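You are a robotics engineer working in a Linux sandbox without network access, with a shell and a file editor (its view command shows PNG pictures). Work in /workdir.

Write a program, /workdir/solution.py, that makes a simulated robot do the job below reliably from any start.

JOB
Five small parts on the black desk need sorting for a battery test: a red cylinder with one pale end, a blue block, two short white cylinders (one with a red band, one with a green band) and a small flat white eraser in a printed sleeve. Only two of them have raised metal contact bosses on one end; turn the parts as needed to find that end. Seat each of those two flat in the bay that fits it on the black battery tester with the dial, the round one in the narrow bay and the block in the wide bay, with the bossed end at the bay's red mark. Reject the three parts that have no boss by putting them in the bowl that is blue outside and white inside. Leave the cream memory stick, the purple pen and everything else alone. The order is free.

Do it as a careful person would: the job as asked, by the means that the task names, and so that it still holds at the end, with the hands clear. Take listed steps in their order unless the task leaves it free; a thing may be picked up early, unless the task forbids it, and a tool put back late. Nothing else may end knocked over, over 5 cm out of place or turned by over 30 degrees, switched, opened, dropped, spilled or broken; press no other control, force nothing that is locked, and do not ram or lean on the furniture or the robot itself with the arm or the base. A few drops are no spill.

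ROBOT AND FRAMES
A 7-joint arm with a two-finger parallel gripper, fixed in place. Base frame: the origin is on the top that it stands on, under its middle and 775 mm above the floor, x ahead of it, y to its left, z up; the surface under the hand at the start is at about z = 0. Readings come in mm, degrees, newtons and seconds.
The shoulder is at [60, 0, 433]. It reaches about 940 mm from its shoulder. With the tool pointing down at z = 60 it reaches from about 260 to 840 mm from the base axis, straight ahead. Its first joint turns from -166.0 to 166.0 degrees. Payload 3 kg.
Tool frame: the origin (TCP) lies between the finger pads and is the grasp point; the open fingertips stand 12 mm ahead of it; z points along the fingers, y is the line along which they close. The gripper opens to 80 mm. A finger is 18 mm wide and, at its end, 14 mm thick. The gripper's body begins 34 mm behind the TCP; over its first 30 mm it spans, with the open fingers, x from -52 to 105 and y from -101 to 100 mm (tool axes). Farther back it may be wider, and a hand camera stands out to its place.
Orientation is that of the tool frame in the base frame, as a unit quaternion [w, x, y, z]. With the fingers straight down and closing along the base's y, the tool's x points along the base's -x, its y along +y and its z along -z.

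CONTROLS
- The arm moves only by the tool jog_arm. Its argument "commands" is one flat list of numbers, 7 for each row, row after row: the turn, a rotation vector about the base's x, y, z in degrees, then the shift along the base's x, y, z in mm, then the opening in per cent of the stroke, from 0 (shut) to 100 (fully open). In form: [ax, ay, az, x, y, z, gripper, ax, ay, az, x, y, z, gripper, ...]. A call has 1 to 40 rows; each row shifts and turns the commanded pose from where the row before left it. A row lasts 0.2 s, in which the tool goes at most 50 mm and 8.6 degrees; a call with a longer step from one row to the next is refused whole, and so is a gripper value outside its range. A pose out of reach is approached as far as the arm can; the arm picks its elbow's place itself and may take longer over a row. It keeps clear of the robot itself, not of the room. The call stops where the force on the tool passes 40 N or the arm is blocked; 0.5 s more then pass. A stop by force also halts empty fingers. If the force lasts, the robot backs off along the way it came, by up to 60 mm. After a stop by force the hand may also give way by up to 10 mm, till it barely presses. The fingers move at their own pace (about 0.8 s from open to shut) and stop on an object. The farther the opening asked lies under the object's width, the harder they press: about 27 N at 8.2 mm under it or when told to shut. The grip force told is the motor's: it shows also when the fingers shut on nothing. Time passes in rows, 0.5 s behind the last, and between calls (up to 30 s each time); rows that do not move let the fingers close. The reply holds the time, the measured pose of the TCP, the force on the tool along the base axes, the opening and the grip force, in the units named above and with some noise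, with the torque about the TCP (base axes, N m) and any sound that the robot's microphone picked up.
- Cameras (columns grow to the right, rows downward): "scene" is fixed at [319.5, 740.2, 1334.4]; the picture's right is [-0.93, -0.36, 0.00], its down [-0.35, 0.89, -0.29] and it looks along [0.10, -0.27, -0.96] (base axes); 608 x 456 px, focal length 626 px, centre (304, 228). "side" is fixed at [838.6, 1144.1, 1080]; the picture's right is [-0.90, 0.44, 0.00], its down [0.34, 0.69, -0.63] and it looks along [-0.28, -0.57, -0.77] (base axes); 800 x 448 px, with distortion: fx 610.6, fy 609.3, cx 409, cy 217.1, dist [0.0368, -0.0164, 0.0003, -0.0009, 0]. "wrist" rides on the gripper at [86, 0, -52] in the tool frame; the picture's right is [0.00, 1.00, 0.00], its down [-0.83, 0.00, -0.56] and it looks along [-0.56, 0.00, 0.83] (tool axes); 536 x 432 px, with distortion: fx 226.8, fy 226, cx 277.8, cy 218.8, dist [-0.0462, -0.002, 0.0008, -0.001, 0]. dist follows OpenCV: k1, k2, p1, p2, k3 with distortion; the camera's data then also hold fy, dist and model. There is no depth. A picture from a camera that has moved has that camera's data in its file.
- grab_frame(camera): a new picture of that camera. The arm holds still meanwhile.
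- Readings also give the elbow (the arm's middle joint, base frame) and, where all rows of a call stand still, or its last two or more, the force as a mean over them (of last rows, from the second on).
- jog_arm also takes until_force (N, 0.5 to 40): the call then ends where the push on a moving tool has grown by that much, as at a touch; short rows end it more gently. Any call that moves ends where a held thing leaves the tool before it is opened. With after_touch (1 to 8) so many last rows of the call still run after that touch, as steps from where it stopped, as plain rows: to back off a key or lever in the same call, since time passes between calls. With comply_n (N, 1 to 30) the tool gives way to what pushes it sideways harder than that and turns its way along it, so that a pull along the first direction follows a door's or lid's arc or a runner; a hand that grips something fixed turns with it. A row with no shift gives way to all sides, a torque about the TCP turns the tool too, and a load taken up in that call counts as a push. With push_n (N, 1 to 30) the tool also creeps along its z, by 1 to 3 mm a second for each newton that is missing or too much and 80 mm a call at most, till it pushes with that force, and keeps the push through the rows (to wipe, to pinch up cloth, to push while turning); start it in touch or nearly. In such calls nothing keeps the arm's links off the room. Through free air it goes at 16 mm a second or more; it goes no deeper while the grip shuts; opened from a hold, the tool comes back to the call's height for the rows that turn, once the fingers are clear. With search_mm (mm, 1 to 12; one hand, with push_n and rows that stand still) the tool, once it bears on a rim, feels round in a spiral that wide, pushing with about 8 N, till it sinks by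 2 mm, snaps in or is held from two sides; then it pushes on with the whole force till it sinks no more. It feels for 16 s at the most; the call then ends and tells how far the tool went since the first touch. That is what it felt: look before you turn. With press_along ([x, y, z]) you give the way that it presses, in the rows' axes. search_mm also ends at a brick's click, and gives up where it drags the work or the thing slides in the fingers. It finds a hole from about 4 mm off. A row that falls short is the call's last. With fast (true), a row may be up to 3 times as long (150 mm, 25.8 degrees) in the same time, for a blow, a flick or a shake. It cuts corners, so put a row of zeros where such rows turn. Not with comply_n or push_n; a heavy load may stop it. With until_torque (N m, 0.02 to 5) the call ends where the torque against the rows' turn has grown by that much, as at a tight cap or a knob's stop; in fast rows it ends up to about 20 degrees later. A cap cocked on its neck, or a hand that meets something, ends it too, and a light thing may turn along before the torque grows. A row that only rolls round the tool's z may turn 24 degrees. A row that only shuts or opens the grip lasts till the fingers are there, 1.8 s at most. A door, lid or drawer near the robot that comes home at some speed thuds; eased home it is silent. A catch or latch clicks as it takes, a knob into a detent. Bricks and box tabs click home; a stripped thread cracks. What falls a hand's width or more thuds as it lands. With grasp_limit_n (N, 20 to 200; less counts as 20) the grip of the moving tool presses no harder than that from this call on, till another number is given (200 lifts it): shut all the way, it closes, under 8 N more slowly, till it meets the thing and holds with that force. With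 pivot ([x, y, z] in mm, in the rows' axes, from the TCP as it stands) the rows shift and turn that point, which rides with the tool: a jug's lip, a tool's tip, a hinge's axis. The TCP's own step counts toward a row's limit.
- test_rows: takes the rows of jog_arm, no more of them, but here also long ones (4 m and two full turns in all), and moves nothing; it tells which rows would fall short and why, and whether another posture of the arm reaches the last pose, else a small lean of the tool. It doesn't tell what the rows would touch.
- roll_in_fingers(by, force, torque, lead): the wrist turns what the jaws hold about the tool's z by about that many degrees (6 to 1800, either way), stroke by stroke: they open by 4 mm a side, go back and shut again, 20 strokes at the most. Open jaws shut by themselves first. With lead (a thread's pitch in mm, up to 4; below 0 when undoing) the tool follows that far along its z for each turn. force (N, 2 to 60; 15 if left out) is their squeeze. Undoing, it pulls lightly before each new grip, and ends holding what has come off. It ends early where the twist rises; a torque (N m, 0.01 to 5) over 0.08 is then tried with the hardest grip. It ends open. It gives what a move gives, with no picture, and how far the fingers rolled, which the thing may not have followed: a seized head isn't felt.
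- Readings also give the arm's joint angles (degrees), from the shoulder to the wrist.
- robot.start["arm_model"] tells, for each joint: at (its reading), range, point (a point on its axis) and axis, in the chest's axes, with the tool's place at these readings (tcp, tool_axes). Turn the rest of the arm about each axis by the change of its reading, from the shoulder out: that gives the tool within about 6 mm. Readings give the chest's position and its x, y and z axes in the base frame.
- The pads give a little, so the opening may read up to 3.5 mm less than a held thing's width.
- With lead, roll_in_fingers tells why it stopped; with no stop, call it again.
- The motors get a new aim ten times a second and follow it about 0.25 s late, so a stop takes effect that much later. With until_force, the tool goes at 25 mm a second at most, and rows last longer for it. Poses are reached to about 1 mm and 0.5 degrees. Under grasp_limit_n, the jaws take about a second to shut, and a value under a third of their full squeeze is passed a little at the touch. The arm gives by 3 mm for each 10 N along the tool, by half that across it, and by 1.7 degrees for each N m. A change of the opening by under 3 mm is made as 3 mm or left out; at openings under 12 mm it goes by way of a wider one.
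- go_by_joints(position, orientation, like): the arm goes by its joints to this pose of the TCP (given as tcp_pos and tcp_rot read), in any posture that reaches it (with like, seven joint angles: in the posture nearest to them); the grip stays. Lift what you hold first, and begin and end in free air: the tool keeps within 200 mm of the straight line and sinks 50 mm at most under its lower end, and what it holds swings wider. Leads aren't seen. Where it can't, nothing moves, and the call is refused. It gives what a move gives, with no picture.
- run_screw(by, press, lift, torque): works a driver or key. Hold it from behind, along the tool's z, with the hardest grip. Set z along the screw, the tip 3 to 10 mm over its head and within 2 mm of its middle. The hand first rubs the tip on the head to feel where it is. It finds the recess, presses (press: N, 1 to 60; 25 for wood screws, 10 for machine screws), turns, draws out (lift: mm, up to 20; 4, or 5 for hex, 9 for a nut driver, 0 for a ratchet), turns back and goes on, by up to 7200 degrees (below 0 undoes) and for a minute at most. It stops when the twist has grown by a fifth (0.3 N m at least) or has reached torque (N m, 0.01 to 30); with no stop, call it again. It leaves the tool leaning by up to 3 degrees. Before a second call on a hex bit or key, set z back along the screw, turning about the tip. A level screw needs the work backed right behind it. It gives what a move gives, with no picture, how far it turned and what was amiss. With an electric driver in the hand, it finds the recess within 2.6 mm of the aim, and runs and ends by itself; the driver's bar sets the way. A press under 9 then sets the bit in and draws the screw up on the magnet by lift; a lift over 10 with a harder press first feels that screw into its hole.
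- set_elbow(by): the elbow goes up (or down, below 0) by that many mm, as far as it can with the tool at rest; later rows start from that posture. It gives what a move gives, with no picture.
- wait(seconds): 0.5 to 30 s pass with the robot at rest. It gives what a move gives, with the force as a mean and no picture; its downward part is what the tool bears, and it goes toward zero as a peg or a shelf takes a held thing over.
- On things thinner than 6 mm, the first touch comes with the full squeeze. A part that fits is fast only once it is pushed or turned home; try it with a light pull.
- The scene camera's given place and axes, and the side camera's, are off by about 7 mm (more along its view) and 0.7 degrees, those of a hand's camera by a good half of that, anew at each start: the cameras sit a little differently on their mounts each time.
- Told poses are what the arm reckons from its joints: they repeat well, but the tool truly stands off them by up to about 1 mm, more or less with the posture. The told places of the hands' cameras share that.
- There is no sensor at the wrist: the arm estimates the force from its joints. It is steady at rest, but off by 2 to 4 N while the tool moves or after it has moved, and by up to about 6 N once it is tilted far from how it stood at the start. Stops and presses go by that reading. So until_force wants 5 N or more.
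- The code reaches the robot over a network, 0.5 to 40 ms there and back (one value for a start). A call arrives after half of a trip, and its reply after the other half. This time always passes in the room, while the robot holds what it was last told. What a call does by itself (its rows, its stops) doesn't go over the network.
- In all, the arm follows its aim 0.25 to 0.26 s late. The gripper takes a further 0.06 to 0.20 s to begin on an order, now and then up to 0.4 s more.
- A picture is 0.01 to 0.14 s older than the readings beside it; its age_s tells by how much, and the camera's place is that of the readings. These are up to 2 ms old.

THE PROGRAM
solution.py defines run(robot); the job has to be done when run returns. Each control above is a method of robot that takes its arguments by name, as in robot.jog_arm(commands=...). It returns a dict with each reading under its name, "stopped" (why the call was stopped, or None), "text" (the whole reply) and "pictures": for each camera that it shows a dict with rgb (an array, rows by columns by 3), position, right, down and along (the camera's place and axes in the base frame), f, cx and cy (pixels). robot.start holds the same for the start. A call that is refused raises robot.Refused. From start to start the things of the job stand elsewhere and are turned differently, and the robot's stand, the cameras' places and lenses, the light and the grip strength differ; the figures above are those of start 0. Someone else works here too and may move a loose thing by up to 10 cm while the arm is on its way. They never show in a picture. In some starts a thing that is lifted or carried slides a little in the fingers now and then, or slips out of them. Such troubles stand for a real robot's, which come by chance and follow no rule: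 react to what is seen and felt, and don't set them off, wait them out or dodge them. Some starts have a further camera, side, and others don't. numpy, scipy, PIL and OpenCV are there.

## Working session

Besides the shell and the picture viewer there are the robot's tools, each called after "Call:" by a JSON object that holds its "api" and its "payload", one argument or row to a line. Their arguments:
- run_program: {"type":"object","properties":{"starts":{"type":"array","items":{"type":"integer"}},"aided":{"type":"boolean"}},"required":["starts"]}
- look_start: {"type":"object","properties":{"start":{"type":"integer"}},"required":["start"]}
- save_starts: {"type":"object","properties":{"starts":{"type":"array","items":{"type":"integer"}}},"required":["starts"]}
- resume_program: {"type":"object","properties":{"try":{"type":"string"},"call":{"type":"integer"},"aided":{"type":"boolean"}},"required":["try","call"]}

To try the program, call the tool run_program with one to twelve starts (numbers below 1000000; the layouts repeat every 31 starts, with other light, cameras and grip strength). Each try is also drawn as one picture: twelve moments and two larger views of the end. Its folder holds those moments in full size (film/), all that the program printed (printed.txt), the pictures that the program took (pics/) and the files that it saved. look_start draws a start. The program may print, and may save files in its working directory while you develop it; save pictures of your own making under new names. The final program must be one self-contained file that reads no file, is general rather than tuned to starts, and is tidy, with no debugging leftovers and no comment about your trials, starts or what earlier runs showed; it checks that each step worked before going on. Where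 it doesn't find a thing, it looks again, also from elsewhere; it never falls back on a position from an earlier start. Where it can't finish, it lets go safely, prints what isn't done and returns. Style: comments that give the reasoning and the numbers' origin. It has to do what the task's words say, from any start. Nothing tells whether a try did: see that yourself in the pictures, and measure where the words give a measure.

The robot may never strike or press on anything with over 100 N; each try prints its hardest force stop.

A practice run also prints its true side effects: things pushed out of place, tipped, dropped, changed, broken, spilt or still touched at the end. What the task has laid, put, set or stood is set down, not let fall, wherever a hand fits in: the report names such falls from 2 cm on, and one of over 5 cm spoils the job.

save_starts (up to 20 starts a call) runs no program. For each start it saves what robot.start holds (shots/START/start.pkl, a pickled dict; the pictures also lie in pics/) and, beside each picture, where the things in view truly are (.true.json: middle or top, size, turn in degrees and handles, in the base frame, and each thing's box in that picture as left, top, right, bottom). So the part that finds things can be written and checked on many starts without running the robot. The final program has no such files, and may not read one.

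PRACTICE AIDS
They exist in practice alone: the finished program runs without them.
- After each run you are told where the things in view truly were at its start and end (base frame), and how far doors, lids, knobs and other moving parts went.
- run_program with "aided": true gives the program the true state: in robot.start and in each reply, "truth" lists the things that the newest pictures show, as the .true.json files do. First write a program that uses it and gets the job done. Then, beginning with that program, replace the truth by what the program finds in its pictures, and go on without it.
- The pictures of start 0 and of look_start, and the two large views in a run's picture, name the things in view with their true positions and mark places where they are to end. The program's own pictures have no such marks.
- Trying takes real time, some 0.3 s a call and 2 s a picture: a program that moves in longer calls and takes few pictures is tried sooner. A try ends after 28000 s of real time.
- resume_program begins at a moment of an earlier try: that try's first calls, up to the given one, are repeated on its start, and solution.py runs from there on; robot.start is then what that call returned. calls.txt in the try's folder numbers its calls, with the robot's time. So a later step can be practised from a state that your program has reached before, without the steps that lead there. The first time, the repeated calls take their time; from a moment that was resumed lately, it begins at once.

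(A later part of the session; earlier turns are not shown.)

```bash
cd /workdir/src; cat 50_* 55_* 57_*
```

```text
# ======================================================================================
# The room. Its furniture was measured once, in a frame of its own: x along the desk to the
# right, y towards the wall. Where the robot stands in it is found from the pictures.
# ======================================================================================

NOTES = [(-596, 77), (-514, 62), (-411, 62), (-241, 62), (-145, 70), (-66, 69)]     # x, z; 74 mm square
DARK, LIGHT, ORANGE, YELLOW = range(4)
# How likely each of these four colours is on a kind of surface.
SURFACES = {'floor': (0.15, 0.08, 0.75, 0.02), 'black': (0.90, 0.07, 0.02, 0.01), 'wall': (0.45, 0.42, 0.04, 0.09),
            'piano': (0.70, 0.13, 0.15, 0.02), 'screen': (0.10, 0.74, 0.08, 0.08), 'note': (0.12, 0.15, 0.03, 0.70),
            'unknown': (0.52, 0.24, 0.20, 0.04)}


def room_surfaces(R):
    """What the cameras see of the room at pose R, as (solid, kind of surface)."""
    return [(solid(R, (-1000, 352), (-140, 505), (-30, 0)), 'black'),
            (solid(R, (-3000, 3000), (530, 560), (-775, 2000)), 'wall'),
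            (solid(R, (352, 3000), (-140, 530), (-775, 0)), 'unknown'),
            (solid(R, (-3000, -1000), (-140, 530), (-775, 0)), 'unknown'),
            (solid(R @ level(-28, -178, -32), (0, 1200), (-540, 0), (-30, 110)), 'piano'),
            (solid(R @ level(222, 324, -20), (-93, 93), (-105, 105), (0, 342)), 'black'),
            (solid(R, (-648, -3), (241, 263), (85, 515)), 'black'),
            (solid(R, (-507, -30), (240, 241), (232, 500)), 'screen'),
            *[(solid(R, (x - 37, x + 37), (239, 240), (z - 37, z + 37)), 'note') for x, z in NOTES]]


def desk_top(R):
    return solid(R, (-1000, 1500), (-140, 530), (-100, 0))


def furniture(R):
    """All that stands on or by the desk and is high enough to be in the hand's way."""
    return [solid(R, (-3000, 3000), (525, 700), (-100, 2000)),                          # wall
            solid(R, (-648, -3), (240, 264), (83, 516)),                                # monitor
            solid(R, (-547, -104), (264, 289), (143, 421)),                             # its back
            solid(R, (-3, 4), (245, 259), (230, 248)),                                  # its button
            solid(R, (-635, -28), (238, 241), (24, 83)),                                # its notes
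            solid(R, (-326, -326), (290, 321), (0, 299), 20),                           # its column
            solid(R, (-326, -326), (316, 316), (0, 13), 101),                           # its foot
            solid(R @ level(-294, 291, 60), (20, 120), (-4, 4), (60, 170)),             # its cable
            solid(R @ level(-294, 291, 62), (120, 200), (-4, 4), (0, 80)),
            solid(R @ level(222, 324, -20), (-93, 93), (-105, 105), (0, 342)),          # speaker
            solid(R @ level(217, 308, -20), (-108, 108), (-113, 113), (0, 44)),         # its pad
            solid(R @ level(120, 166, 6), (-30, 30), (-16, 16), (0, 47)),               # pocket camera
            solid(R, (260, 480), (120, 260), (0, 65)),                                  # odds and ends
            solid(R, (470, 1000), (170, 530), (0, 200)),                                # printer
            solid(R, (-513, -513), (71, 71), (0, 92), 105),                             # headphones
            solid(R, (-900, -620), (-100, 200), (0, 80)),                               # audio interface
            solid(R @ level(-28, -175, -32), (0, 1200), (-540, 0), (-50, 115))]         # piano


def colour_classes(rgb):
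    red, green, blue = np.moveaxis(cv2.GaussianBlur(rgb, (0, 0), 1.0) + 10, -1, 0)
    bright = np.maximum(red, green)
    orange = (red > 1.5 * blue) & (red > 1.17 * green) & (bright > 100)
    yellow = (green > 1.25 * blue) & (red < 1.15 * green) & (bright > 100)
    return np.select([orange, yellow, bright > 135], [ORANGE, YELLOW, LIGHT], DARK)


def room_evidence(picture, count, rng, sharpness):
    """Random rays of a picture, most of them near colour borders, with the colour they show."""
    classes = colour_classes(picture.rgb)
    telling = np.where(classes == YELLOW, 3, 1).astype(np.float32)
    border = cv2.morphologyEx(classes.astype(np.uint8), cv2.MORPH_GRADIENT, np.ones((3, 3))) > 0
    chance = (cv2.GaussianBlur(border * telling, (0, 0), sharpness) + 0.02) * ~picture.robot
    v, u = np.unravel_index(rng.choice(chance.size, count, p=chance.ravel() / chance.sum(dtype=float)), chance.shape)
    rays = picture.rays(np.c_[u, v])
    free = np.isinf(cast(picture.place, rays, STAND).min(1))
    return np.broadcast_to(picture.place, rays.shape)[free], rays[free], classes[v, u][free]


def fit_room(pictures, guess, spread, rng):
    """The room's pose that best explains the pictures' colours, within `spread` (mm, degrees)
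    of a guess: the one with the highest mean log likelihood of a ray."""
    solids, kinds = zip(*room_surfaces(np.eye(4)))
    table = np.log([SURFACES[kind] for kind in (*kinds, 'floor', 'unknown')])
    middle = np.array([-130.0, 100.0, 0.0])

    def poses(x):
        return guess @ level(x[:, 0] + middle[0], x[:, 1] + middle[1], x[:, 2]) @ shift(*-middle)

    def rate(x, evidence):
        places, rays, seen = evidence
        scores = []
        for back in np.array_split(inv(poses(x)), len(x) * len(seen) // 20000 + 1):
            if len(back):
                runs = cast(apply(back, places), rays @ back[:, :3, :3].transpose(0, 2, 1), solids)
                # Rays that run flat meet the far side of the room, which isn't modelled.
                missed = np.where(rays[:, 2] < -0.5, len(solids), len(solids) + 1)
                hit = np.where(np.isinf(runs.min(-1)), missed, runs.argmin(-1))
                scores.append(table[hit, seen].mean(1))
        return np.concatenate(scores)

    def gather(count, sharpness):
        return [np.concatenate(a) for a in zip(*(room_evidence(p, count // len(pictures), rng, sharpness) for p in pictures))]

    size = np.array([spread[0], spread[0], spread[1]], float)
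    wide = spread[0] > 100
    x = rng.uniform(-size, size, (2500 if wide else 60, 3))
    stages = [(500, 30, 60, (60, 40, 25)), (1500, 10, 15, (25, 12))] if wide else []
    for count, sharpness, keep, steps in stages + [(4000, 3, 6, (12, 6, 3, 1.5, 0.8))]:
        evidence = gather(count, sharpness)
        score = rate(x, evidence)
        for step in steps:
            best = np.argsort(-score)[:keep]
            young = np.repeat(x[best], 6, 0) + rng.normal(size=(6 * keep, 3)) * step * np.array([1, 1, 0.15])
            x, score = np.r_[x[best], young], np.r_[score[best], rate(young, evidence)]
        x = x[np.argsort(-score)[:2 * keep]]
    return poses(x[:1])[0]


def find_room(pictures, rng):
    """The first picture is the scene camera's, which looks at the part of the desk to be worked on."""
    x, y, _ = pictures[0].on_level(pictures[0].centre, 0)
    return fit_room(pictures, shift(x + 130, y - 100), (400, 180), rng)
# ======================================================================================
# Finding things: a shape is drawn as the camera would see it, and moved till it matches.
# ======================================================================================

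class Shape:
    """Flat faces (paint, corners anticlockwise from outside) in drawing order. The colour of
    each paint is taken from the picture, so light and colour cast don't matter; a paint's
    first word is the tone that it must then turn out to have. `size` is a part's length, width
    and height as it lies; `spot` is the middle of the bright patch by which it is first noticed."""

    def __init__(self, faces, size=(0, 0, 0), spot=(0, 0), symmetric=False):
        self.paints = list(dict.fromkeys(paint for paint, _ in faces))
        self.corners = np.concatenate([corners for _, corners in faces]).astype(float)
        ends = np.cumsum([len(corners) for _, corners in faces])
        self.faces = [(self.paints.index(paint) + 1, slice(end - len(corners), end))
                      for (paint, corners), end in zip(faces, ends)]
        self.anchors = np.array([corners[0] for _, corners in faces], float)
        self.normals = np.array([np.cross(np.subtract(c[1], c[0]), np.subtract(c[2], c[1])) for _, c in faces])
        self.radius = norm(np.ptp(self.corners, axis=0)) / 2
        self.size, self.spot, self.symmetric = np.array(size, float), np.array(spot, float), symmetric


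def circle(radius, a=0.0, b=0.0, count=12):
    angles = np.arange(count) * 360 / count
    return np.c_[a + radius * cos(angles), b + radius * sin(angles)]


def oblong(a, b):
    return np.array([(a[0], b[0]), (a[1], b[0]), (a[1], b[1]), (a[0], b[1])], float)


def flat(paint, outline, z):
    """A level face with that outline in (x, y)."""
    return [(paint, np.c_[outline, np.full(len(outline), z)])]


def cap(paint, outline, x, facing):
    """An end face with that outline in (y, z), facing along +x (1) or -x (-1)."""
    return [(paint, np.c_[np.full(len(outline), x), outline][::facing])]


def tube(paint, outline, x0, x1):
    """The sides of a body with that outline in (y, z); a list gives each side its own paint."""
    paints = [paint] * len(outline) if isinstance(paint, str) else paint
    return [(name, np.array([(x0, *a), (x0, *b), (x1, *b), (x1, *a)]))
            for name, a, b in zip(paints, outline, np.roll(outline, -1, 0))]


def has_tone(tone, colour, ground):
    """Whether a colour is of that tone; the limits lie halfway between the tones as seen."""
    red, green, blue = colour + 10
    return {'red': red > 1.25 * max(green, blue), 'green': green > 1.08 * max(red, blue - 5),
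            'blue': blue > 1.3 * red and blue > 1.05 * green, 'purple': min(red, blue) > 1.1 * green,
            'yellow': min(red, green) > 1.15 * blue,
            'pale': colour.min() > 0.68 * colour.max() and colour.mean() > 1.2 * ground.mean() + 12}.get(tone, True)


class Match(namedtuple('Match', 'shape pose quality overlap tones seen grain')):
    """A shape's best pose. `quality` is the share of the contrast near it that it explains,
    `overlap` how well it covers what stands out there, `seen` how much of it is in sight."""

    @property
    def score(self):
        return self.quality + self.overlap


# Ways in which a shape may move, as rows (shift, turn vector) in its own frame.
SLIDE, LEVEL, LEVEL_AND_UP = np.eye(6)[:2], np.eye(6)[[0, 1, 5]], np.eye(6)[[0, 1, 2, 5]]


class Window:
    """The part of a picture round a shape, binned so that drawing stays cheap."""

    def __init__(self, picture, shape, pose, slack, pixels):
        self.picture, self.shape = picture, shape
        corners = apply(pose, shape.corners)
        self.grain = picture.grain(corners.mean(0))
        outline = picture.project(corners)
        margin = (slack + 4) / max(self.grain, 0.2) + 3
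        self.corner = np.clip(outline.min(0) - margin, 0, picture.size).astype(int)
        end = np.clip(outline.max(0) + margin, 0, picture.size).astype(int)
        self.bin = max(int(np.ceil((end - self.corner).max() / pixels)), 1)
        self.columns, self.rows = (end - self.corner) // self.bin
        self.empty = min(self.columns, self.rows) < 6 or self.grain <= 0
        if not self.empty:
            self.rgb, self.usable = self.cut(picture.rgb), self.cut(picture.hidden)[..., 0] == 0
            v, u = np.mgrid[:3 * self.rows, :3 * self.columns] // 3
            self.cell = (v * self.columns + u) * (len(shape.paints) + 1)
            self.slopes = np.dstack([u / self.columns - 0.5, v / self.rows - 0.5])[::3, ::3].reshape(-1, 2)

    def cut(self, image):
        (u, v), n = self.corner, self.bin
        return image[v:v + self.rows * n, u:u + self.columns * n].reshape(self.rows, n, self.columns, n, -1).mean((1, 3))

    def cover(self, pose, blur):
        """The share of each pixel that the ground and each paint take: 3 x 3 samples, blurred."""
        shape = self.shape
        outline = (self.picture.project(apply(pose, shape.corners)) - self.corner + 0.5) * 3 / self.bin - 0.5
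        outline = np.round(np.clip(outline, -2000, 2000) * 16).astype(np.int32)
        facing = ((apply(inv(pose), self.picture.place) - shape.anchors) * shape.normals).sum(1) > 0
        canvas = np.zeros(self.cell.shape, np.uint8)
        for (paint, corners), drawn in zip(shape.faces, facing):
            if drawn:
                cv2.fillConvexPoly(canvas, outline[corners], paint, shift=4)
        count = len(shape.paints) + 1
        shares = np.bincount((self.cell + canvas).ravel(), minlength=self.rows * self.columns * count)
        shares = shares.reshape(self.rows, self.columns, count).astype(np.float32) / 9
        return cv2.GaussianBlur(shares, (0, 0), np.hypot(blur, 0.8 / self.bin)).reshape(-1, count)


def moved(pose, motion):
    step = shift(*motion[:3])
    step[:3, :3] = Rotation.from_rotvec(motion[3:]).as_matrix()
    return pose @ step


def match(picture, shape, pose, freedom=LEVEL, slack=6, pixels=90, blurs=(3, 3, 2, 1.5, 1, 0, 0, 0)):
    """Move the shape from about `pose` till it explains the picture best, by one Gauss-Newton
    step at each of the blurs. Returns a Match, or None if the shape is out of sight."""
    window = Window(picture, shape, pose, slack, pixels)
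    if window.empty:
        return None
    pixel = window.grain * window.bin
    freedom = freedom * np.repeat([1, 1.5 / shape.radius], 3)       # a unit moves the rim by about 1 mm
    ring = np.ones((2 * int(3.5 / pixel + 1.5) + 1,) * 2, np.uint8)
    trust = 1.0
    for blur in (*blurs, None):
        usable = window.usable.astype(np.float32)
        image = window.rgb * usable[..., None]
        if blur:        # what is hidden must not bleed into the rest
            image = cv2.GaussianBlur(image, (0, 0), blur) / (cv2.GaussianBlur(usable, (0, 0), blur)[..., None] + 1e-6)
        image, cover = image.reshape(-1, 3), window.cover(pose, blur or 0)
        body = 1 - cover[:, 0]
        near = cv2.dilate((body > 0.2).reshape(usable.shape).astype(np.uint8), ring).ravel() * usable.ravel()
        if body @ near < 4:
            return None
        weight = near * trust
        basis = np.c_[cover, window.slopes * cover[:, :1]]
        gram = (basis.T * weight) @ basis + 0.05 * np.eye(basis.shape[1])
        mean = weight @ image / weight.sum()
        colours = mean + np.linalg.solve(gram, (basis.T * weight) @ (image - mean))
        colours[-2:] -= mean
        error = image - basis @ colours
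        contrast = ((image - colours[0] - window.slopes @ colours[-2:]) ** 2).sum(1)
        if blur is None:
            break
        # Clutter beside the thing and highlights on it count for little.
        trust = 1 / (1 + (error ** 2).sum(1) / (0.3 * (near * body) @ contrast / (near @ body) + 1))
        probe = pixel * (0.5 + 0.3 * blur)
        rates = np.array([(window.cover(moved(pose, probe * way), blur) - window.cover(moved(pose, -probe * way), blur))
                          @ colours[:-2] for way in freedom]) / (2 * probe)
        # The part of a move that other colours would explain as well says nothing about the pose.
        rates = (rates - basis @ np.linalg.solve(gram, (basis.T * weight) @ rates)).reshape(len(freedom), -1)
        weighted = rates * np.repeat(near * trust, 3)
        normal = weighted @ rates.T
        damping = (0.003 * normal.diagonal().max() + 1e-6) * np.eye(len(freedom))
        step = np.linalg.solve(normal + damping, weighted @ error.ravel())
        step *= min(1.0, pixel * (2 + blur) / (norm(step) + 1e-9))
        pose = moved(pose, step @ freedom)
    areas = near @ cover
    shown = {paint: colours[i + 1] for i, paint in enumerate(shape.paints) if areas[i + 1] > max(3, 0.003 * areas[1:].sum())}
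    tones = all(has_tone(paint.split()[0], shown.get(paint, colours[0]), colours[0]) for paint in shape.paints)
    whole = cv2.contourArea(cv2.convexHull(picture.project(apply(pose, shape.corners)).astype(np.float32)))
    drawn = cv2.contourArea(cv2.convexHull(np.clip(picture.project(apply(pose, shape.corners)), 0, picture.size).astype(np.float32)))
    seen = (body @ near) / body.sum() * drawn / max(whole, 1e-6)
    there = contrast > 0.1 * (near * body) @ contrast / (near @ body)
    overlap = near @ (there & (body > 0.3)) / (near @ (there | (body > 0.3)) + 1e-6)
    return Match(shape, pose, 1 - near @ (error ** 2).sum(1) / (near @ contrast + 1e-6), overlap, tones, seen, window.grain)


def top_view(picture, frame, x, y, z, cell):
    """The picture as a map of the level z over the ranges x, y of a frame: (colours, which
    cells it shows, the cells' places)."""
    v, u = np.mgrid[y[0]:y[1]:cell, x[0]:x[1]:cell]
    places = apply(frame, np.dstack([u, v, np.full(u.shape, z)]))
    pixels = picture.project(places).astype(np.float32)
    hidden = cv2.remap(picture.hidden.astype(np.uint8), pixels, None, cv2.INTER_NEAREST, borderValue=1)
    return cv2.remap(picture.rgb, pixels, None, cv2.INTER_LINEAR), hidden == 0, places


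def standing_out(colours, shown, reach):
    """How much brighter each cell is than the ground within `reach` cells (a top-hat filter)."""
    bright = np.where(shown, np.sqrt(cv2.GaussianBlur(colours.max(-1), (0, 0), 0.6)), 99).astype(np.float32)
    ground = cv2.morphologyEx(bright, cv2.MORPH_OPEN, np.ones((reach, reach)))
    return np.where(shown & (ground < 99), np.maximum(bright - ground - 0.7, 0), 0).astype(np.float32)


def bright_spots(picture, frame, x, y, z, width, most):
    """Level poses of the patches about that wide which stand out most, x along their length."""
    colours, shown, places = top_view(picture, frame, x, y, z, width / 6)
    excess = cv2.morphologyEx(standing_out(colours, shown, 25), cv2.MORPH_OPEN, np.ones((3, 3)))      # no thin lines
    response = cv2.GaussianBlur(excess, (0, 0), 3)
    rows, columns = np.nonzero((response == cv2.dilate(response, np.ones((7, 7)))) & (response > 0.5))
    spots = []
    for i in np.argsort(-response[rows, columns])[:3 * most]:
        around = np.s_[max(rows[i] - 24, 0):rows[i] + 25, max(columns[i] - 24, 0):columns[i] + 25]
        middle, core = places[rows[i], columns[i]], np.maximum(excess[around] - 0.5 * response[rows[i], columns[i]], 0)
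        for _ in range(4):
            weight = core * np.exp(-(norm(places[around] - middle, axis=-1) / (1.7 * width)) ** 4)
            middle = np.tensordot(weight, places[around], 2) / (weight.sum() + 1e-9)
        offsets = (places[around] - middle) @ [1, 1j, 0]
        if all(norm(spot[:2, 3] - middle[:2]) > width / 2 for spot in spots):
            spots.append(level(*middle[:2], np.degrees(np.angle((weight * offsets ** 2).sum())) / 2))
    return spots[:most]


def recognise(picture, shape, spot, height):
    """The best match of a shape whose middle lies at that height, begun from a bright spot."""
    turns = (0, 90) if shape.symmetric else (0, 180, 90, 270)
    starts = [spot @ level(0, 0, angle, height) @ shift(*-shape.spot) for angle in turns]
    rough = [m for m in (match(picture, shape, pose, slack=10, pixels=45, blurs=(2, 1.5, 1, 0.5)) for pose in starts) if m]
    if not rough:
        return None
    return match(picture, shape, max(rough, key=lambda m: m.quality + 0.1 * m.tones).pose, blurs=(1.5, 1, 0, 0, 0))
# ======================================================================================
# What the things look like. The measures are from close pictures of them.
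# ======================================================================================

def fuse_shape(band):
    body = circle(4.7)
    return Shape(cap('dark end', body, -18.7, -1) + cap('dark other end', body, 18.7, 1)
                 + tube('metal cap', body, -18.7, 18.7) + tube('pale body', body, -10.7, 10.7)
                 + tube(band + ' band', body, -3.3, 3.3), (38, 10, 10), symmetric=True)


def cell_shape():
    """The red cylinder is a cell, with one boss on its pale end."""
    body, boss = circle(7), circle(2.6, count=6)
    return Shape(cap('metal rim', body, -24, -1) + cap('dark foot', 0.9 * body, -24, -1) + cap('dark head', body, 24.5, 1)
                 + tube('metal boss', boss, 24.5, 26.3) + cap('metal boss', boss, 26.3, 1)
                 + tube('metal rim', body, -24, -23.4) + tube('red body', body, -23.4, 13.8)
                 + tube('pale end', body, 13.8, 24.5), (49, 14, 14))


def block_shape(on_edge=False):
    """The blue block is a battery with two bosses on one end."""
    y, z = (8.3, 12.7) if on_edge else (12.7, 8.3)
    body, faces = oblong((-y, y), (-z, z)), []
    for offset in (-6.4, 6.4):
        boss = circle(2.8, *((0, offset) if on_edge else (offset, 0)), count=6)
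        faces += tube('metal boss', boss, 20, 24) + cap('metal boss', boss, 24, 1)
    faces = (cap('dark foot', body, -24, -1) + cap('dark head', body, 20, 1) + faces
             + tube(['under', 'left side', 'blue top', 'right side'], body, -24, 20))
    if on_edge:
        return Shape(faces, (48, 17, 26))
    return Shape(faces + flat('large print', oblong((-13, 0.7), (-9, 9)), z)
                 + flat('small print', oblong((11, 14.3), (-10.5, 10.5)), z), (48, 26, 17))


def eraser_shape(on_edge=False):
    body = oblong((-3.3, 3.3), (-6.5, 6.5)) if on_edge else oblong((-6.6, 6.6), (-3.5, 3))
    return Shape(cap('one end', body, -18.2, -1) + cap('other end', body, 18.2, 1)
                 + tube(['under', 'left side', 'pale top', 'right side'], body, -18.2, 18.2),
                 (37, 7, 13) if on_edge else (37, 13, 7), symmetric=True)


def stick_shape():
    body, plug = circle(1, count=8) * [9.6, 6], oblong((-5.3, 5.3), (-1.5, 1.5))
    faces = tube('plug', plug, 15, 27) + cap('plug', plug, 27, 1)
    for size, x0, x1 in ((0.65, -26.5, 15), (1, -23.5, 12)):
        faces += cap('body end', size * body, x0, -1) + cap('body end', size * body, x1, 1)
        faces += tube(['left', 'top', 'top', 'right'] * 2, size * body, x0, x1)
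    return Shape(faces, (53, 18, 14), spot=(-4, 0))


def pen_tip_shape():
    body = circle(4.5)
    return Shape(cap('end', body, -12, -1) + tube('pale tip', body, -12, 12) + tube('purple barrel', body, 12, 45), (57, 10, 10))


def cross(x, y, z):
    return (flat('red cross', oblong((x - 5, x + 5), (y - 1.4, y + 1.4)), z)
            + flat('red cross', oblong((x - 1.4, x + 1.4), (y - 5, y + 5)), z))


def minus(x, y, z):
    return flat('pale minus', oblong((x - 5, x + 5), (y - 1.4, y + 1.4)), z)


def button(x, y, z):
    upright = shift(x, y, z) @ turn('y', -90)
    return [(paint, apply(upright, corners)) for paint, corners in
            tube('button side', circle(9.5, count=16), -6, 0) + cap('red button', circle(9.5, count=16), 0, 1)]


def screw(x, y, z):
    return flat('pale screw', circle(2.4, x, y), z)


# The tester's marks, with their places in its frame.
MARKS = [(Shape(faces(0, 0, 0)), np.array(place)) for faces, place in (
    (cross, (-40, -45, 37.6)), (cross, (32, -44, 37.6)), (minus, (-40, -7, 37.6)), (minus, (32, -8, 37.6)),
    (button, (47.8, 51.5, 41)), (screw, (-63.9, -73.9, 36.3)), (screw, (63.9, 73.9, 36.3)), (screw, (63.9, -73.9, 36.3)))]
TESTER_SHAPE = Shape(flat('pale dial', oblong((-59.3, 14.5), (37.5, 72.2)), 39) + button(47.8, 51.5, 41)
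                     + [('mark', corners) for _, corners in cross(-40, -45, 37.6) + cross(32, -44, 37.6)],
                     spot=(-22.4, 54.9))
NOTES_SHAPE = Shape([(f'yellow note {i}', apply(shift(x, 239.4, z) @ turn('x', 90), np.c_[oblong((-37, 37), (-37, 37)), np.zeros(4)]))
                     for i, (x, z) in enumerate(NOTES)])


def find_bowl(picture, room, least=0.65):
    """The bowl's middle, as the place with most of a bright-to-dark rim round it, or None."""
    cell, pad = 2.5, 33
    colours, shown, places = top_view(picture, room, (-800, 450), (-230, 600), BOWL_HEIGHT, cell)
    white = np.sqrt(cv2.GaussianBlur(colours.min(-1), (0, 0), 0.6))
    rows, columns = white.shape

    def at(image, offset):
        u, v = np.round(offset / cell).astype(int) + pad
        return image[v:v + rows - 2 * pad, u:u + columns - 2 * pad]

    votes, count = 0, 0
    for way in circle(1, count=48):
        inner, outer = way * (BOWL_RADIUS - 7), way * (BOWL_RADIUS + 3)
        both = at(shown, inner) & at(shown, outer)
        votes, count = votes + both * np.clip((at(white, inner) - at(white, outer)) / 2.5, -1, 1), count + both
    score = cv2.GaussianBlur(votes / np.maximum(count, 28), (0, 0), 1.0)
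    best = np.unravel_index(np.argmax(score), score.shape)
    return places[pad:, pad:][best] * [1, 1, 0] if score[best] > least else None


def find_tester(picture, room):
    """The tester's pose, from its dial and button, or None. Other things score under 0.6."""
    spots = bright_spots(picture, room, (-700, 350), (-140, 500), 40, 40, 20)
    found = [m for m in (recognise(picture, TESTER_SHAPE, spot, 0) for spot in spots)
             if m and m.tones and m.quality > 0.7 and m.seen > 0.6]
    return max(found, key=lambda m: m.quality).pose if found else None


def find_marks(picture, tester):
    """The marks seen near where the tester's pose puts them: (picture, place, pixel, grain)."""
    found = [(place, match(picture, shape, tester @ shift(*place), SLIDE, slack=4, blurs=(2, 1.5, 1, 1, 0, 0, 0)))
             for shape, place in MARKS]
    return [(picture, place, picture.project(m.pose[:3, 3]), m.grain) for place, m in found
            if m and m.tones and m.seen > 0.95 and m.quality > 0.6]


def fit_marks(marks, tester, tester_doubt, mount, mount_doubt=np.zeros(6)):
    """The tester's pose and the camera's mount that put the marks where they were seen, and
    how many marks then agree within a mm. The doubts say how far each number may be off."""
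    def poses(x):
        return tester @ level(*x[:3] * tester_doubt), moved(mount, x[3:] * mount_doubt)

    def errors(x):
        T, M = poses(x)
        return np.reshape([(picture.project(apply(T, place), picture.tool @ M) - pixel) * grain
                           for picture, place, pixel, grain in marks], (-1, 2))

    # A mark is found to about 0.4 mm.
    x = least_squares(lambda x: np.r_[errors(x).ravel() / 0.4, x], np.zeros(9), loss='soft_l1').x
    return (*poses(x), int((norm(errors(x), axis=1) < 1).sum()))


def find_clutter(picture, part):
    """Points on all that shows bright on the desk round a part: cord, pen, stick, other parts.
    What is under 2.5 mm wide is the desk's stitching; what is over 6 mm wide counts as 14 high."""
    colours, shown, places = top_view(picture, part.pose, (-54, 54), (-54, 54), CORD - part.pose[2, 3], 0.8)
    own = np.array([part.solid()]) + [0, 0, 0, 0, 0, 2.5, 2.5, 1, 0, 0]
    free = np.isinf(cast(picture.place, unit(places - picture.place), own)[..., 0])
    excess = standing_out(colours, shown, 39)
    bright = ((excess > max(0.45 * np.percentile(excess[~free], 85), 1)) & free).astype(np.uint8)
    bright, thick = (cv2.morphologyEx(bright, cv2.MORPH_OPEN, cv2.getStructuringElement(cv2.MORPH_ELLIPSE, (n, n)))
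                     for n in (4, 9))
    thick = cv2.dilate(thick, cv2.getStructuringElement(cv2.MORPH_ELLIPSE, (9, 9)))     # its dim corners reach 3 mm further
    return [(x, y, z) for cells, heights in ((bright, [CORD]), (thick, [7, 14]))
            for x, y, _ in places[::3, ::3][cells[::3, ::3] > 0] for z in heights]


def find_slide(picture, part, hold):
    """How far along its length the held part lies from where `hold` puts it. The fingers
    shade it unevenly, so only the hues are compared, not the brightness."""
    hues = copy(picture)
    blurred = cv2.GaussianBlur(picture.rgb, (0, 0), 0.7)
    hues.rgb, hues.hidden = 500 * blurred / (blurred.sum(-1, keepdims=True) + 100), picture.robot
    expected = picture.tool @ inv(hold)
    found = [m for m in (match(hues, part.shape, expected @ shift(guess), SLIDE, blurs=(1, 0, 0, 0))
                         for guess in np.arange(-10.5, 11, 3)) if m]
    return (inv(expected) @ max(found, key=lambda m: m.quality).pose)[0, 3] if found else 0.0


def new_in_bowl(before, after, bowl):
    """The area in mm2 of the bowl's floor that differs between two pictures from one pose."""
    (old, old_shown, places), (new, new_shown, _) = (top_view(p, shift(*bowl), (-60, 60), (-60, 60), 14, 1.0)
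                                                     for p in (before, after))
    floor = old_shown & new_shown & (norm(places[..., :2] - bowl[:2], axis=-1) < 55)
    if not floor.any():
        return 0
    change = np.log(cv2.GaussianBlur(new, (0, 0), 1.0) + 20) - np.log(cv2.GaussianBlur(old, (0, 0), 1.0) + 20)
    return int((np.abs(change[floor] - np.median(change[floor], 0)).max(-1) > 0.12).sum())
```

```bash
cd /workdir/src; cat 60_* 80_*
```

```text
# ======================================================================================
# What is known about the desk, and the looking that keeps it up to date.
# ======================================================================================

GRID = np.array([(x, y, 0) for x in (-1, 0, 1) for y in (-1, 0, 1)])
LITTER = 18.0       # the height of the highest thing that lies loose on the desk


class Desk:
    def __init__(self, arm):
        self.arm = arm
        start = arm.robot.start['pictures']
        self.fixed_cameras = [name for name in ('scene', 'side') if name in start]
        self.mount = inv(arm.pose) @ told_pose(start['wrist'])
        self.first_pictures = [Picture(start[name], arm) for name in self.fixed_cameras]
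        self.first_pictures.append(Picture(start['wrist'], arm, self.mount))
        self.room = find_room(self.first_pictures, arm.rng)
        self.doubt = 25.0       # how far the furniture may be from where the room's pose puts it
        self.tester = self.bowl = None
        # The rejects come first, so that nothing is carried past parts that are seated. The
        # eraser has no colour to tell it by, so its match has to be nearly perfect.
        self.parts = [Part('the cylinder with the red band', [fuse_shape('red')], True, 1.5),
                      Part('the cylinder with the green band', [fuse_shape('green')], True, 1.5),
                      Part('the eraser', [eraser_shape(), eraser_shape(on_edge=True)], False, 1.75),
                      Part('the red cylinder', [cell_shape()], True, 1.5, NARROW_BAY),
                      Part('the blue block', [block_shape(), block_shape(on_edge=True)], False, 1.5, WIDE_BAY)]
        # These two look a little like the eraser; they take part in every match so as not to pass for it.
        self.decoys = [stick_shape(), pen_tip_shape()]

    # ---------------------------------------------------------------- what is in the way

    def fixtures(self, doubt=0.0):
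        return [*(np.array(furniture(self.room)) + [0, 0, 0, 0, 0, 0, 0, doubt, doubt, 0]), *STAND]

    def bowl_solids(self, margin=0.0):
        return [] if self.bowl is None else [bowl_solid(self.bowl, margin)]

    def tester_solids(self):
        return [] if self.tester is None else tester_solids(self.tester)

    def other_parts(self, part=None):
        """The solids of the parts that lie on the desk or on the tester, but for the given one."""
        return [other.solid() for other in self.parts if other is not part and other.pose is not None]

    def screens(self):
        """What hides the desk from a camera."""
        return self.fixtures() + self.bowl_solids() + self.tester_solids()[:1]

    def space(self, solids, supports=()):
        arm = self.arm
        return Space(self.fixtures(self.doubt) + solids, arm.width, arm.load, supports, arm.shunned)

    def free_air(self):
        """The space to travel in: above all small things, and above the height of the bowl
        while the place of that or of the tester isn't known."""
        top = BOWL_HEIGHT + 7 if self.bowl is None or self.tester is None else LITTER
        layer = solid(self.room, (-1000, 1500), (-140, 530), (-100, top))
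        return self.space([layer] + self.bowl_solids(12) + self.tester_solids() + self.other_parts())

    # ---------------------------------------------------------------- taking pictures

    def picture(self, camera='wrist'):
        data = self.arm.robot.grab_frame(camera=camera)['pictures'][camera]
        picture = Picture(data, self.arm, self.mount if camera == 'wrist' else None)
        picture.hide(self.screens())
        return picture

    def view(self, spots, distance, **how):
        """A picture of the spots by the hand's camera, or None if it can't get there."""
        for _ in range(2):
            space = self.free_air()
            family, bounds = viewing(self.mount, self.arm.width, spots, self.screens(), distance, **how)
            choice = self.arm.choose(space, family, bounds, 600, hurry=2)
            if choice and self.arm.go(space, choice.posture):
                return self.picture()
        return None

    def overview(self):
        """The desk before the monitor, from the front, so that the monitor's notes show too."""
        front = heading(self.room) - 90
        return self.view(apply(self.room, GRID * [200, 150, 0] + [-180, 85, 0]), 420, side=(front, 30),
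                         yaw=(front - 45, front + 45))

    def tester_view(self, **how):
        return self.view(apply(self.tester, GRID * [55, 60, 0] + [0, 0, 46]), 170, **how)

    def sweep(self, around, distance):
        """Yields ever new pictures: the fixed cameras', then the hand's of the nearest stretch
        of desk that it has not yet shown, beginning round a place."""
        for name in self.fixed_cameras:
            yield self.picture(name)
        x, y = np.mgrid[-620:340:25, -125:510:25].reshape(2, -1)
        unseen = apply(self.room, np.c_[x, y, np.full(len(x), 5)])
        reachable = norm(unseen - SHOULDER[:3, 3], axis=1) < 1100
        unseen = unseen[reachable & (distances(unseen, self.screens()).min(1) > 8)]
        unseen = unseen[np.argsort(norm(unseen - around, axis=1))]
        for _ in range(16):
            if not len(unseen):
                return
            apart = norm(unseen - unseen[0], axis=1)
            patch = unseen[apart < distance / 2][:40]
            picture = self.view(patch, distance, slack=30)
            covered = apart < 30        # these are given up if they can't be seen
            if picture:
                yield picture
                picture.hide(self.screens())
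                whole = picture.shows(unseen[:, None] + GRID * 12).all(1)
                covered |= whole & (picture.grain(unseen) < distance / 160)
            unseen = unseen[~covered]

    # ---------------------------------------------------------------- room, tester and bowl

    def get_bearings(self):
        """Find the tester and the bowl, calibrate the hand's camera, and pin down the room."""
        self.arm.grip(40)
        overview = self.overview()
        pictures = [overview] * bool(overview) + [self.picture(name) for name in self.fixed_cameras]
        self.room = fit_room(pictures + self.first_pictures, self.room, (40, 5), self.arm.rng)
        self.doubt = 15.0
        self.seek_tester(pictures)
        self.seek_bowl(pictures)
        self.calibrate()
        if overview:
            overview.pose = overview.tool @ self.mount
        if not (overview and self.fit_notes(overview)):
            self.fit_notes(self.overview())
        for picture in pictures[::-1]:      # the hand's picture, which tells most, comes last
            self.scan(picture)

    def fit_notes(self, picture):
        """The row of notes on the monitor gives the room's pose to about 2 mm."""
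        if picture is None:
            return False
        picture.hide(STAND + self.bowl_solids())
        found = match(picture, NOTES_SHAPE, self.room, slack=20, pixels=200, blurs=(4, 4, 3, 3, 2, 2, 1, 1, 0, 0))
        if found and found.seen > 0.55 and found.quality > 0.6 and found.overlap > 0.6:
            self.room, self.doubt = found.pose, 0.0
        return self.doubt == 0

    def seek_bowl(self, pictures):
        around = self.room[:3, 3] if self.bowl is None else self.bowl
        self.bowl = None
        for picture in one_after_another(pictures, self.sweep(around, 400)):
            picture.hide(self.screens())
            self.bowl = find_bowl(picture, self.room)
            if self.bowl is not None:
                return
        raise Trouble('the bowl was not found')

    def seek_tester(self, pictures):
        """Find the tester anew, to a few mm."""
        around = (self.room if self.tester is None else self.tester)[:3, 3]
        self.tester = None
        for picture in one_after_another(pictures, self.sweep(around, 400)):
            picture.hide(self.screens())
            self.tester = find_tester(picture, self.room)
            if self.tester is not None:
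                return
        raise Trouble('the tester was not found')

    def tester_marks(self, picture):
        """The marks in a close picture, where the tester's pose or the camera's may be 15 mm off."""
        picture.hide(self.fixtures() + self.bowl_solids() + self.other_parts())
        rough = match(picture, TESTER_SHAPE, self.tester, LEVEL_AND_UP, slack=15, blurs=(4, 4, 3, 3, 2, 1, 1, 0, 0))
        return find_marks(picture, rough.pose) if rough and rough.tones else []

    def calibrate(self):
        """Fit the camera's mount, which is told only to about 4 mm and 0.4 degrees, together with
        the tester's pose. Turning the hand between the views tells the two apart."""
        for _ in range(3):
            front = heading(self.tester) - 90
            views = [self.tester_view(slack=25, yaw=(front + angle - 35, front + angle + 35)) for angle in (0, 90, 180, 270)]
            marks = [mark for picture in views if picture for mark in self.tester_marks(picture)]
            tester, mount, agreeing = fit_marks(marks, self.tester, (30, 30, 10), self.mount, (4, 4, 6) + 3 * (0.007,))
            if agreeing >= max(12, 0.6 * len(marks)):       # 12 marks take two views at least
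                self.tester, self.mount = tester, mount
                return
            self.seek_tester([picture for picture in views[::-1] if picture][:1])
        raise Trouble("the tester's marks could not be made out")

    def check_tester(self, picture, covers=()):
        """Whether the marks show the tester still in its place. If so, its pose is trimmed to
        this picture, which also cancels the arm's own error in this posture."""
        picture.hide(self.fixtures() + self.other_parts() + list(covers))
        tester, _, agreeing = fit_marks(find_marks(picture, self.tester), self.tester, (2, 2, 0.5), self.mount)
        # Beside the robot's stand a single mark may be all that shows; it then has to be spot on.
        still = agreeing >= 2 or (agreeing == 1 and norm((tester - self.tester)[:2, 3]) < 1.5)
        if still:
            self.tester = tester
        return still

    def follow_tester(self):
        """Measure the tester's pose anew; what lies on it has moved along."""
        old = self.tester
        riders = [part for part in self.parts if part.floor and part.pose is not None]
        for _ in range(3):
            picture = self.tester_view()
            marks = self.tester_marks(picture) if picture else []
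            tester, _, agreeing = fit_marks(marks, self.tester, (30, 30, 10), self.mount)
            if agreeing >= 3:
                self.tester = tester
                for part in riders:
                    part.leads = []
                    part.expect(tester @ inv(old) @ part.pose)
                return
            self.seek_tester([picture] * bool(picture))
        raise Trouble("the tester's marks could not be made out")

    # ---------------------------------------------------------------- the parts

    def identify(self, picture, spots, floor):
        """Yields (part, match) for each bright spot that is some part rather than anything else."""
        looks = [(part, shape) for part in self.parts for shape in part.shapes[:2 if part.handled else 1]]
        looks += [(None, shape) for shape in self.decoys]
        for spot in spots:
            found = [(part, recognise(picture, shape, spot, floor + shape.size[2] / 2)) for part, shape in looks]
            found = [(part, m) for part, m in found if m and m.tones and m.seen > 0.6]
            part, best = max(found, key=lambda pair: pair[1].score, default=(None, None))
            if part and best.score > part.sure - 0.3:
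                yield part, best

    def scan(self, picture):
        """Bring the bowl and the parts' leads up to date with a picture. Returns its (part, match) pairs."""
        picture.hide(self.fixtures())
        bowl = find_bowl(picture, self.room, 0.7)
        if bowl is not None and (picture.grain(bowl) < 2 or norm(bowl - self.bowl) > 25):
            self.bowl = bowl
        picture.hide(self.screens())
        found = list(self.identify(picture, bright_spots(picture, self.room, (-640, 340), (-135, 515), 6, 12, 20), 0))
        fallen = [part for part in self.parts if part.handled and not part.done and part.pose is not None
                  and norm((part.pose - self.tester)[:2, 3]) < 180]
        if fallen:      # it may lie on the tester
            picture.hide(self.fixtures() + self.bowl_solids())
            spots = bright_spots(picture, self.tester, (-80, 80), (-90, 90), 45, 12, 10)
            found += [(part, m) for part, m in self.identify(picture, spots, NARROW_BAY[2, 3]) if part in fallen]
        for part in self.parts:
            part.leads = [lead for lead in part.leads if not picture.shows(apply(lead.pose, GRID * part.size / 2)).all()
                          or picture.grain(lead.pose[:3, 3]) > 1.3 * max(lead.grain, 1)]
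            part.leads += [m for other, m in found if other is part]
            if part.leads and not part.handled:
                part.pose = best_lead(part.leads).pose
        return found

    def locate(self, part):
        """Set the part's pose from a close look at it. Leads are followed up first, each place
        from two sides at most; where there are none, the desk is searched."""
        sweep = self.sweep(apply(self.room, (-130, 130, 0)) if part.pose is None else part.pose[:3, 3], 260)
        tried = []
        while len(tried) < 10:
            def visits(lead):
                return sum(norm(lead.pose[:3, 3] - place) < 25 for place in tried)

            leads = [lead for lead in part.leads if visits(lead) < 2]
            if leads:
                lead = best_lead(leads)
                part.shape, on_tester = lead.shape, lead.pose[2, 3] > TESTER_TOP
                if self.measure_on_tester(part, lead.pose) if on_tester else self.measure_on_desk(part, lead.pose, visits(lead)):
                    return
                tried.append(lead.pose[:3, 3])
                continue
            picture = next(sweep, None)
            if picture is None:
                break
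            self.scan(picture)
        part.missed += 1
        raise Trouble('it was not found')

    def measure_on_desk(self, part, guess, again):
        # The first look is from the end with the bosses; a second from aside, in case of glare.
        side = (heading(guess) + 110 * again, 15 * (part.bay is not None or again))
        picture = self.view(apply(guess, GRID * [25, 15, 0]), 160, side=side)
        if picture is None:
            return False
        # At the picture's edge things are seen too slantwise to be sure of them; they get their own look.
        found = [m for other, m in self.scan(picture) if other is part and m.pose[2, 3] < TESTER_TOP
                 and m.score > part.sure and m.seen > 0.9 and m.grain < 1.2 and norm((m.pose - guess)[:2, 3]) < 45]
        if found:
            part.shape, part.pose = best_lead(found)[:2]
            part.floor = 0.0
            picture.hide(self.screens())
            part.clutter = find_clutter(picture, part)
        return bool(found)

    def measure_on_tester(self, part, guess):
        """Here the part's height isn't known, so its two ends are triangulated from both its
        sides, each time against the tester's marks in the same picture."""
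        places, points = [], []
        part.pose = None
        for angle in (90, -90, 50, -130):
            picture = self.view(apply(guess, GRID * [45, 45, 0]), 150, side=(heading(guess) + angle, 28), slack=4)
            if picture is None:
                continue
            if not self.check_tester(picture, [part.solid(guess)]):
                old = self.tester
                self.follow_tester()
                guess = self.tester @ inv(old) @ guess
                continue
            picture.hide(self.fixtures() + self.other_parts())
            found = recognise(picture, part.shape, guess @ shift(z=-guess[2, 3]), guess[2, 3])
            if found and found.tones and found.score > part.sure - 0.1:
                places.append(apply(inv(self.tester), picture.place))
                points.append(apply(inv(self.tester) @ found.pose, part.ends))
            rays = unit(np.reshape(points, (-1, 2, 3)).mean(1) - np.reshape(places, (-1, 3)))
            if len(rays) > 1 and np.ptp(rays @ (inv(self.tester) @ guess)[:3, 1]) > 0.4:
                tail, head = apply(self.tester, triangulate(places, points))
                x, y, z = unit(head - tail)
                part.pose = shift(*(head + tail) / 2) @ turn('z', np.degrees(np.arctan2(y, x))) @ turn('y', -np.degrees(np.arcsin(z)))
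                by_bay = distances(part.pose[:3, 3], self.tester_solids()[1:]).min() < part.size[1] / 2 + 20
                part.floor, part.clutter = BAY_WALL if by_bay else TESTER_TOP + 1, []
                return True
        part.pose = guess
        part.leads = [lead for lead in part.leads if lead.pose[2, 3] < TESTER_TOP]
        return False

    def is_seated(self, part):
        """A bay leaves 2 mm of play to each end, and to each side 1.5 mm for the block and 2.3 mm
        for the cylinder. An end on a contact tab lies 7 mm high. The limits add the 1 mm to which
        a part is measured; a cylinder seems 2 mm too high, as its underside is in shade."""
        error = apply(inv(self.tester @ part.bay) @ part.pose, part.ends) - part.ends - (0, 0, part.size[2] / 2)
        limits = (4, 3.4, 4.5) if part.round else (4, 2.3, 2.5)
        return part.shape is part.shapes[0] and (np.abs(error) < limits).all() and np.ptp(error[:, 2]) < 3


def best_lead(leads):
    return max(leads, key=lambda lead: lead.score - 0.1 * lead.grain)
# ======================================================================================
# The job.
# ======================================================================================

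TOUCH = 8.0         # N; the force reading wanders by up to 6 N while the tool moves


class Job:
    def __init__(self, robot):
        self.arm = Arm(robot)
        self.desk = Desk(self.arm)
        self.origin = None      # the Choice by which the held part was picked up, and its pose then

    def space_round(self, part):
        """The space for taking a part: the fingers may come up to what it lies on."""
        desk = self.desk
        solids, supports = desk.bowl_solids(6) + desk.other_parts(part), [desk_top(desk.room)]
        (supports if part.floor else solids).extend(desk.tester_solids())
        return desk.space(solids, supports)

    def space_at_bay(self, part):
        desk = self.desk
        return desk.space([desk_top(desk.room)] + desk.bowl_solids(6) + desk.other_parts(part), desk.tester_solids())

    def go(self, choice):
        if choice is None:
            raise Trouble('there is no room for the hand')
        if not self.arm.go(self.desk.free_air(), choice.posture):
            raise Trouble('no clear way was found')

    def drift(self, part):
        """Look at the part from just above it; returns the small motion that corrects its pose."""
        picture = self.desk.picture()
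        picture.hide(self.desk.fixtures() + self.desk.bowl_solids())
        found = match(picture, part.shape, part.pose)
        if found and found.tones and found.score > part.sure - 0.15:
            change = inv(part.pose) @ found.pose
            if norm(change[:3, 3]) < 4 and abs(heading(change)) < 8:
                part.unseen = 0
                # The close look from above tells its place along its length better than this slanting one.
                return part.pose @ level(0, change[1, 3], heading(change)) @ inv(part.pose)
        part.unseen += 1
        if part.unseen > 1:     # the close look before has just shown it here again, so this is glare
            return np.eye(4)
        self.desk.scan(picture)
        part.expect(part.pose, part.sure - 0.2)
        raise Trouble('it is not where it was')

    def pick(self, part, choice, narrowest, widest):
        arm = self.arm
        if choice is not None and choice.opening < arm.width:
            arm.grip(choice.opening)
        self.go(choice)
        if arm.asked != choice.opening:
            arm.grip(choice.opening)
        drift = self.drift(part)
        part.pose, poses = drift @ part.pose, drift @ choice.poses
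        if not arm.can_jog(poses[2]):
            arm.shunned.append(choice.posture)
            raise Trouble('the arm does not reach it')
        arm.jog(poses[1], 6, TOUCH)
        if arm.jog(poses[2], 3, TOUCH) > CORD + 1:
            tips = apply(arm.pose, [(x, side * (arm.width / 2 + 7), FINGERTIP) for x in (-5, 5) for side in (-1, 1)])
            part.snags += tips.tolist()
            arm.jog(poses[0])
            raise Trouble('the fingers came down on something')
        arm.grip(0)
        # The pads give, so the reading may be up to 3.5 mm under the width.
        if not narrowest - 4 < arm.width < widest + 1.5:
            arm.grip(choice.opening)
            arm.jog(poses[0])
            raise Trouble('the fingers did not close on it squarely')
        arm.load, self.origin = part.outline(inv(arm.pose) @ part.pose), (choice._replace(poses=poses), part.pose)
        part.pose, part.leads, part.snags, part.handled = None, [], [], True
        for other in self.desk.parts:
            if other.done and other.bay is not None:    # what is seated is checked again after further work
                other.done = False
                other.expect(other.pose)
        arm.jog(poses[0], 8)
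        arm.check_load()

    def back_off(self, poses):
        for pose in poses[1::-1]:
            self.arm.jog(pose, 6)

    def let_go(self, opening, poses):
        self.arm.grip(opening)
        self.arm.load = None
        self.back_off(poses)

    def reject(self, part):
        arm, desk = self.arm, self.desk
        choice = arm.choose(self.space_round(part), *any_grasp(part), 3000)
        skew = abs(wrap(choice.x[0], 180)) if choice else 0
        self.pick(part, choice, part.size[1], part.size[1] if skew < 25 else norm(part.size[:2]))
        for _ in range(4):
            space = desk.space([bowl_solid(desk.bowl, hollow=True)] + desk.tester_solids(), [desk_top(desk.room)])
            choice = arm.choose(space, *laying(desk.bowl, arm.width + 10), 600, hurry=3)
            self.go(choice)
            before = desk.picture()
            before.hide(desk.fixtures())
            bowl = find_bowl(before, desk.room, 0.5)        # from so near, less of the rim shows
            if bowl is None or norm(bowl - desk.bowl) > 120:
                desk.seek_bowl([])
            elif norm(bowl - desk.bowl) > 6:
                desk.bowl = bowl
            elif not arm.can_jog(choice.poses[-1]):
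                arm.shunned.append(choice.posture)
            else:
                arm.jog(choice.poses[-1], 5, TOUCH)
                self.let_go(choice.opening, choice.poses)
                after = desk.picture()
                after.hide(desk.fixtures())
                if new_in_bowl(before, after, desk.bowl) < 30:
                    raise Trouble('it is not seen in the bowl')
                part.done = True
                return
        raise Trouble('the hand did not get into the bowl')

    def plan_hold(self, part):
        """The hold that suits both the place where the part lies and its bay, with the Choice for taking it."""
        arm, bay = self.arm, self.desk.tester @ part.bay
        here, there = self.space_round(part), self.space_at_bay(part)
        plans = []
        for flip in (0, 180):
            def family(x):
                pitch, along, depth, skew, lean, roll, tail = x.T
                hold = side_hold(part, flip, pitch, along, depth)
                taking, wide, merit = side_grasp(part, hold, along, skew, lean)
                poses, opening, seat_merit = seating(part, bay, hold, roll, tail)
                merit = merit + worth(here.hand_clearance(taking[:, -1], wide)) + hold_merit(part, pitch, along, depth)
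                return poses, opening, merit + seat_merit

            depths = (8.5, 12.5) if part.round else (4, 12)
            seat = arm.choose(there, family, [(-30, 40), (-18, 18), depths, *SKEW_AND_LEAN, *seat_bounds(part)[:2]], 3000)
            if seat:
                hold = side_hold(part, flip, *seat.x[:3])
                take = arm.choose(here, lambda x: side_grasp(part, hold, seat.x[1], *x.T), SKEW_AND_LEAN, 300)
                if take:
                    plans.append((seat.score + take.score, hold, take))
        return max(plans, key=lambda plan: plan[0], default=(0, None, None))[1:]

    def seat(self, part):
        arm, desk = self.arm, self.desk
        hold, choice = self.plan_hold(part)
        self.pick(part, choice, part.size[1], part.size[1])
        measured = False
        for _ in range(5):
            space = self.space_at_bay(part)
            choice = arm.choose(space, lambda x: seating(part, desk.tester @ part.bay, hold, *x.T), seat_bounds(part), 300, hurry=3)
            self.go(choice)
            picture = desk.picture()
            # A slide is measured to about 1.3 mm, so a small one is mostly the measure's own error.
            slide = find_slide(picture, part, hold)
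            hold = shift(-slide if abs(slide) > 2.5 else -slide / 3) @ hold
            if not desk.check_tester(picture, [part.solid(arm.pose @ inv(hold))]) and not measured:
                desk.follow_tester()
                measured = True
                continue
            poses = seating(part, desk.tester @ part.bay, hold, *choice.x[:, None])[0][0]
            posture, reached = solve_postures(poses[-1], [arm.q])
            if not reached[0] or space.clearance(posture, choice.opening)[0] < LEAST_GAP:
                continue
            if not arm.can_jog(poses[-1]):
                arm.shunned.append(choice.posture)
                continue
            arm.jog(poses[1], 4, TOUCH)
            missing = arm.jog(poses[-1], 2, TOUCH)
            if missing < 2 and arm.width > 2.5:
                self.let_go(choice.opening, poses)
                part.floor = BAY_WALL
                part.expect(desk.tester @ part.bay @ shift(z=part.size[2] / 2))
                return
            self.back_off(poses)
            arm.check_load()
        raise Trouble('it did not go into its bay')

    def lay_flat(self, part):
        choice = self.arm.choose(self.space_round(part), *toppling(part), 300)
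        self.pick(part, choice, part.size[0], part.size[0])
        choice, pose = self.origin
        self.arm.jog(choice.poses[3], 6, TOUCH)
        self.arm.jog(choice.poses[5], 3, TOUCH)
        self.let_go(choice.opening, choice.poses[3:])
        part.shape = part.shapes[0]
        part.expect(pose)

    def put_back(self, part):
        """Set the held part down where it came from, or else right below."""
        arm = self.arm
        choice, pose = self.origin
        try:
            poses = choice.poses if arm.go(self.desk.free_air(), choice.posture) else None
        except Trouble:     # it slipped out on the way
            return
        if poses is None:
            poses = np.array([arm.pose, arm.pose, shift(z=FINGERTIP - arm.pose[2, 3]) @ arm.pose])
        arm.jog(poses[1], 6, TOUCH)
        arm.jog(poses[2], 4, TOUCH)
        part.expect(arm.pose @ inv(choice.poses[2]) @ pose)
        self.let_go(choice.opening, poses)

    def attempt(self, part):
        """One try at a part. A seated part counts as done only once it is measured to be."""
        desk = self.desk
        try:
            desk.locate(part)
            if part.bay is None:
                self.reject(part)
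            elif part.shape is not part.shapes[0]:
                self.lay_flat(part)
            elif desk.is_seated(part):
                part.done = True
            else:
                self.seat(part)
                desk.locate(part)
                part.done = desk.is_seated(part)
        except Trouble as trouble:
            print(f'Trouble with {part.name}: {trouble}.')
            if self.arm.load is not None:
                self.put_back(part)
            if part.pose is None and part.handled:      # the search begins where it left the hand
                part.pose, part.floor = level(*self.arm.pose[:2, 3], 0, part.size[2] / 2), 0.0

    def sort(self):
        """A part that resists three tries waits for the next round, when its neighbours are gone."""
        for _ in range(3):
            for part in self.desk.parts:
                for _ in range(3):
                    if not part.done and part.missed < 2:
                        self.attempt(part)


def run(robot):
    job = Job(robot)
    try:
        job.desk.get_bearings()
        job.sort()
        job.desk.overview()     # this takes the hand well clear
    except (Trouble, robot.Refused) as trouble:
        print(f'Giving up: {trouble}.')
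    for part in job.desk.parts:
        if not part.done:
            print(f'Not done: {part.name} is not known to be in', 'the bowl.' if part.bay is None else 'its bay.')
```

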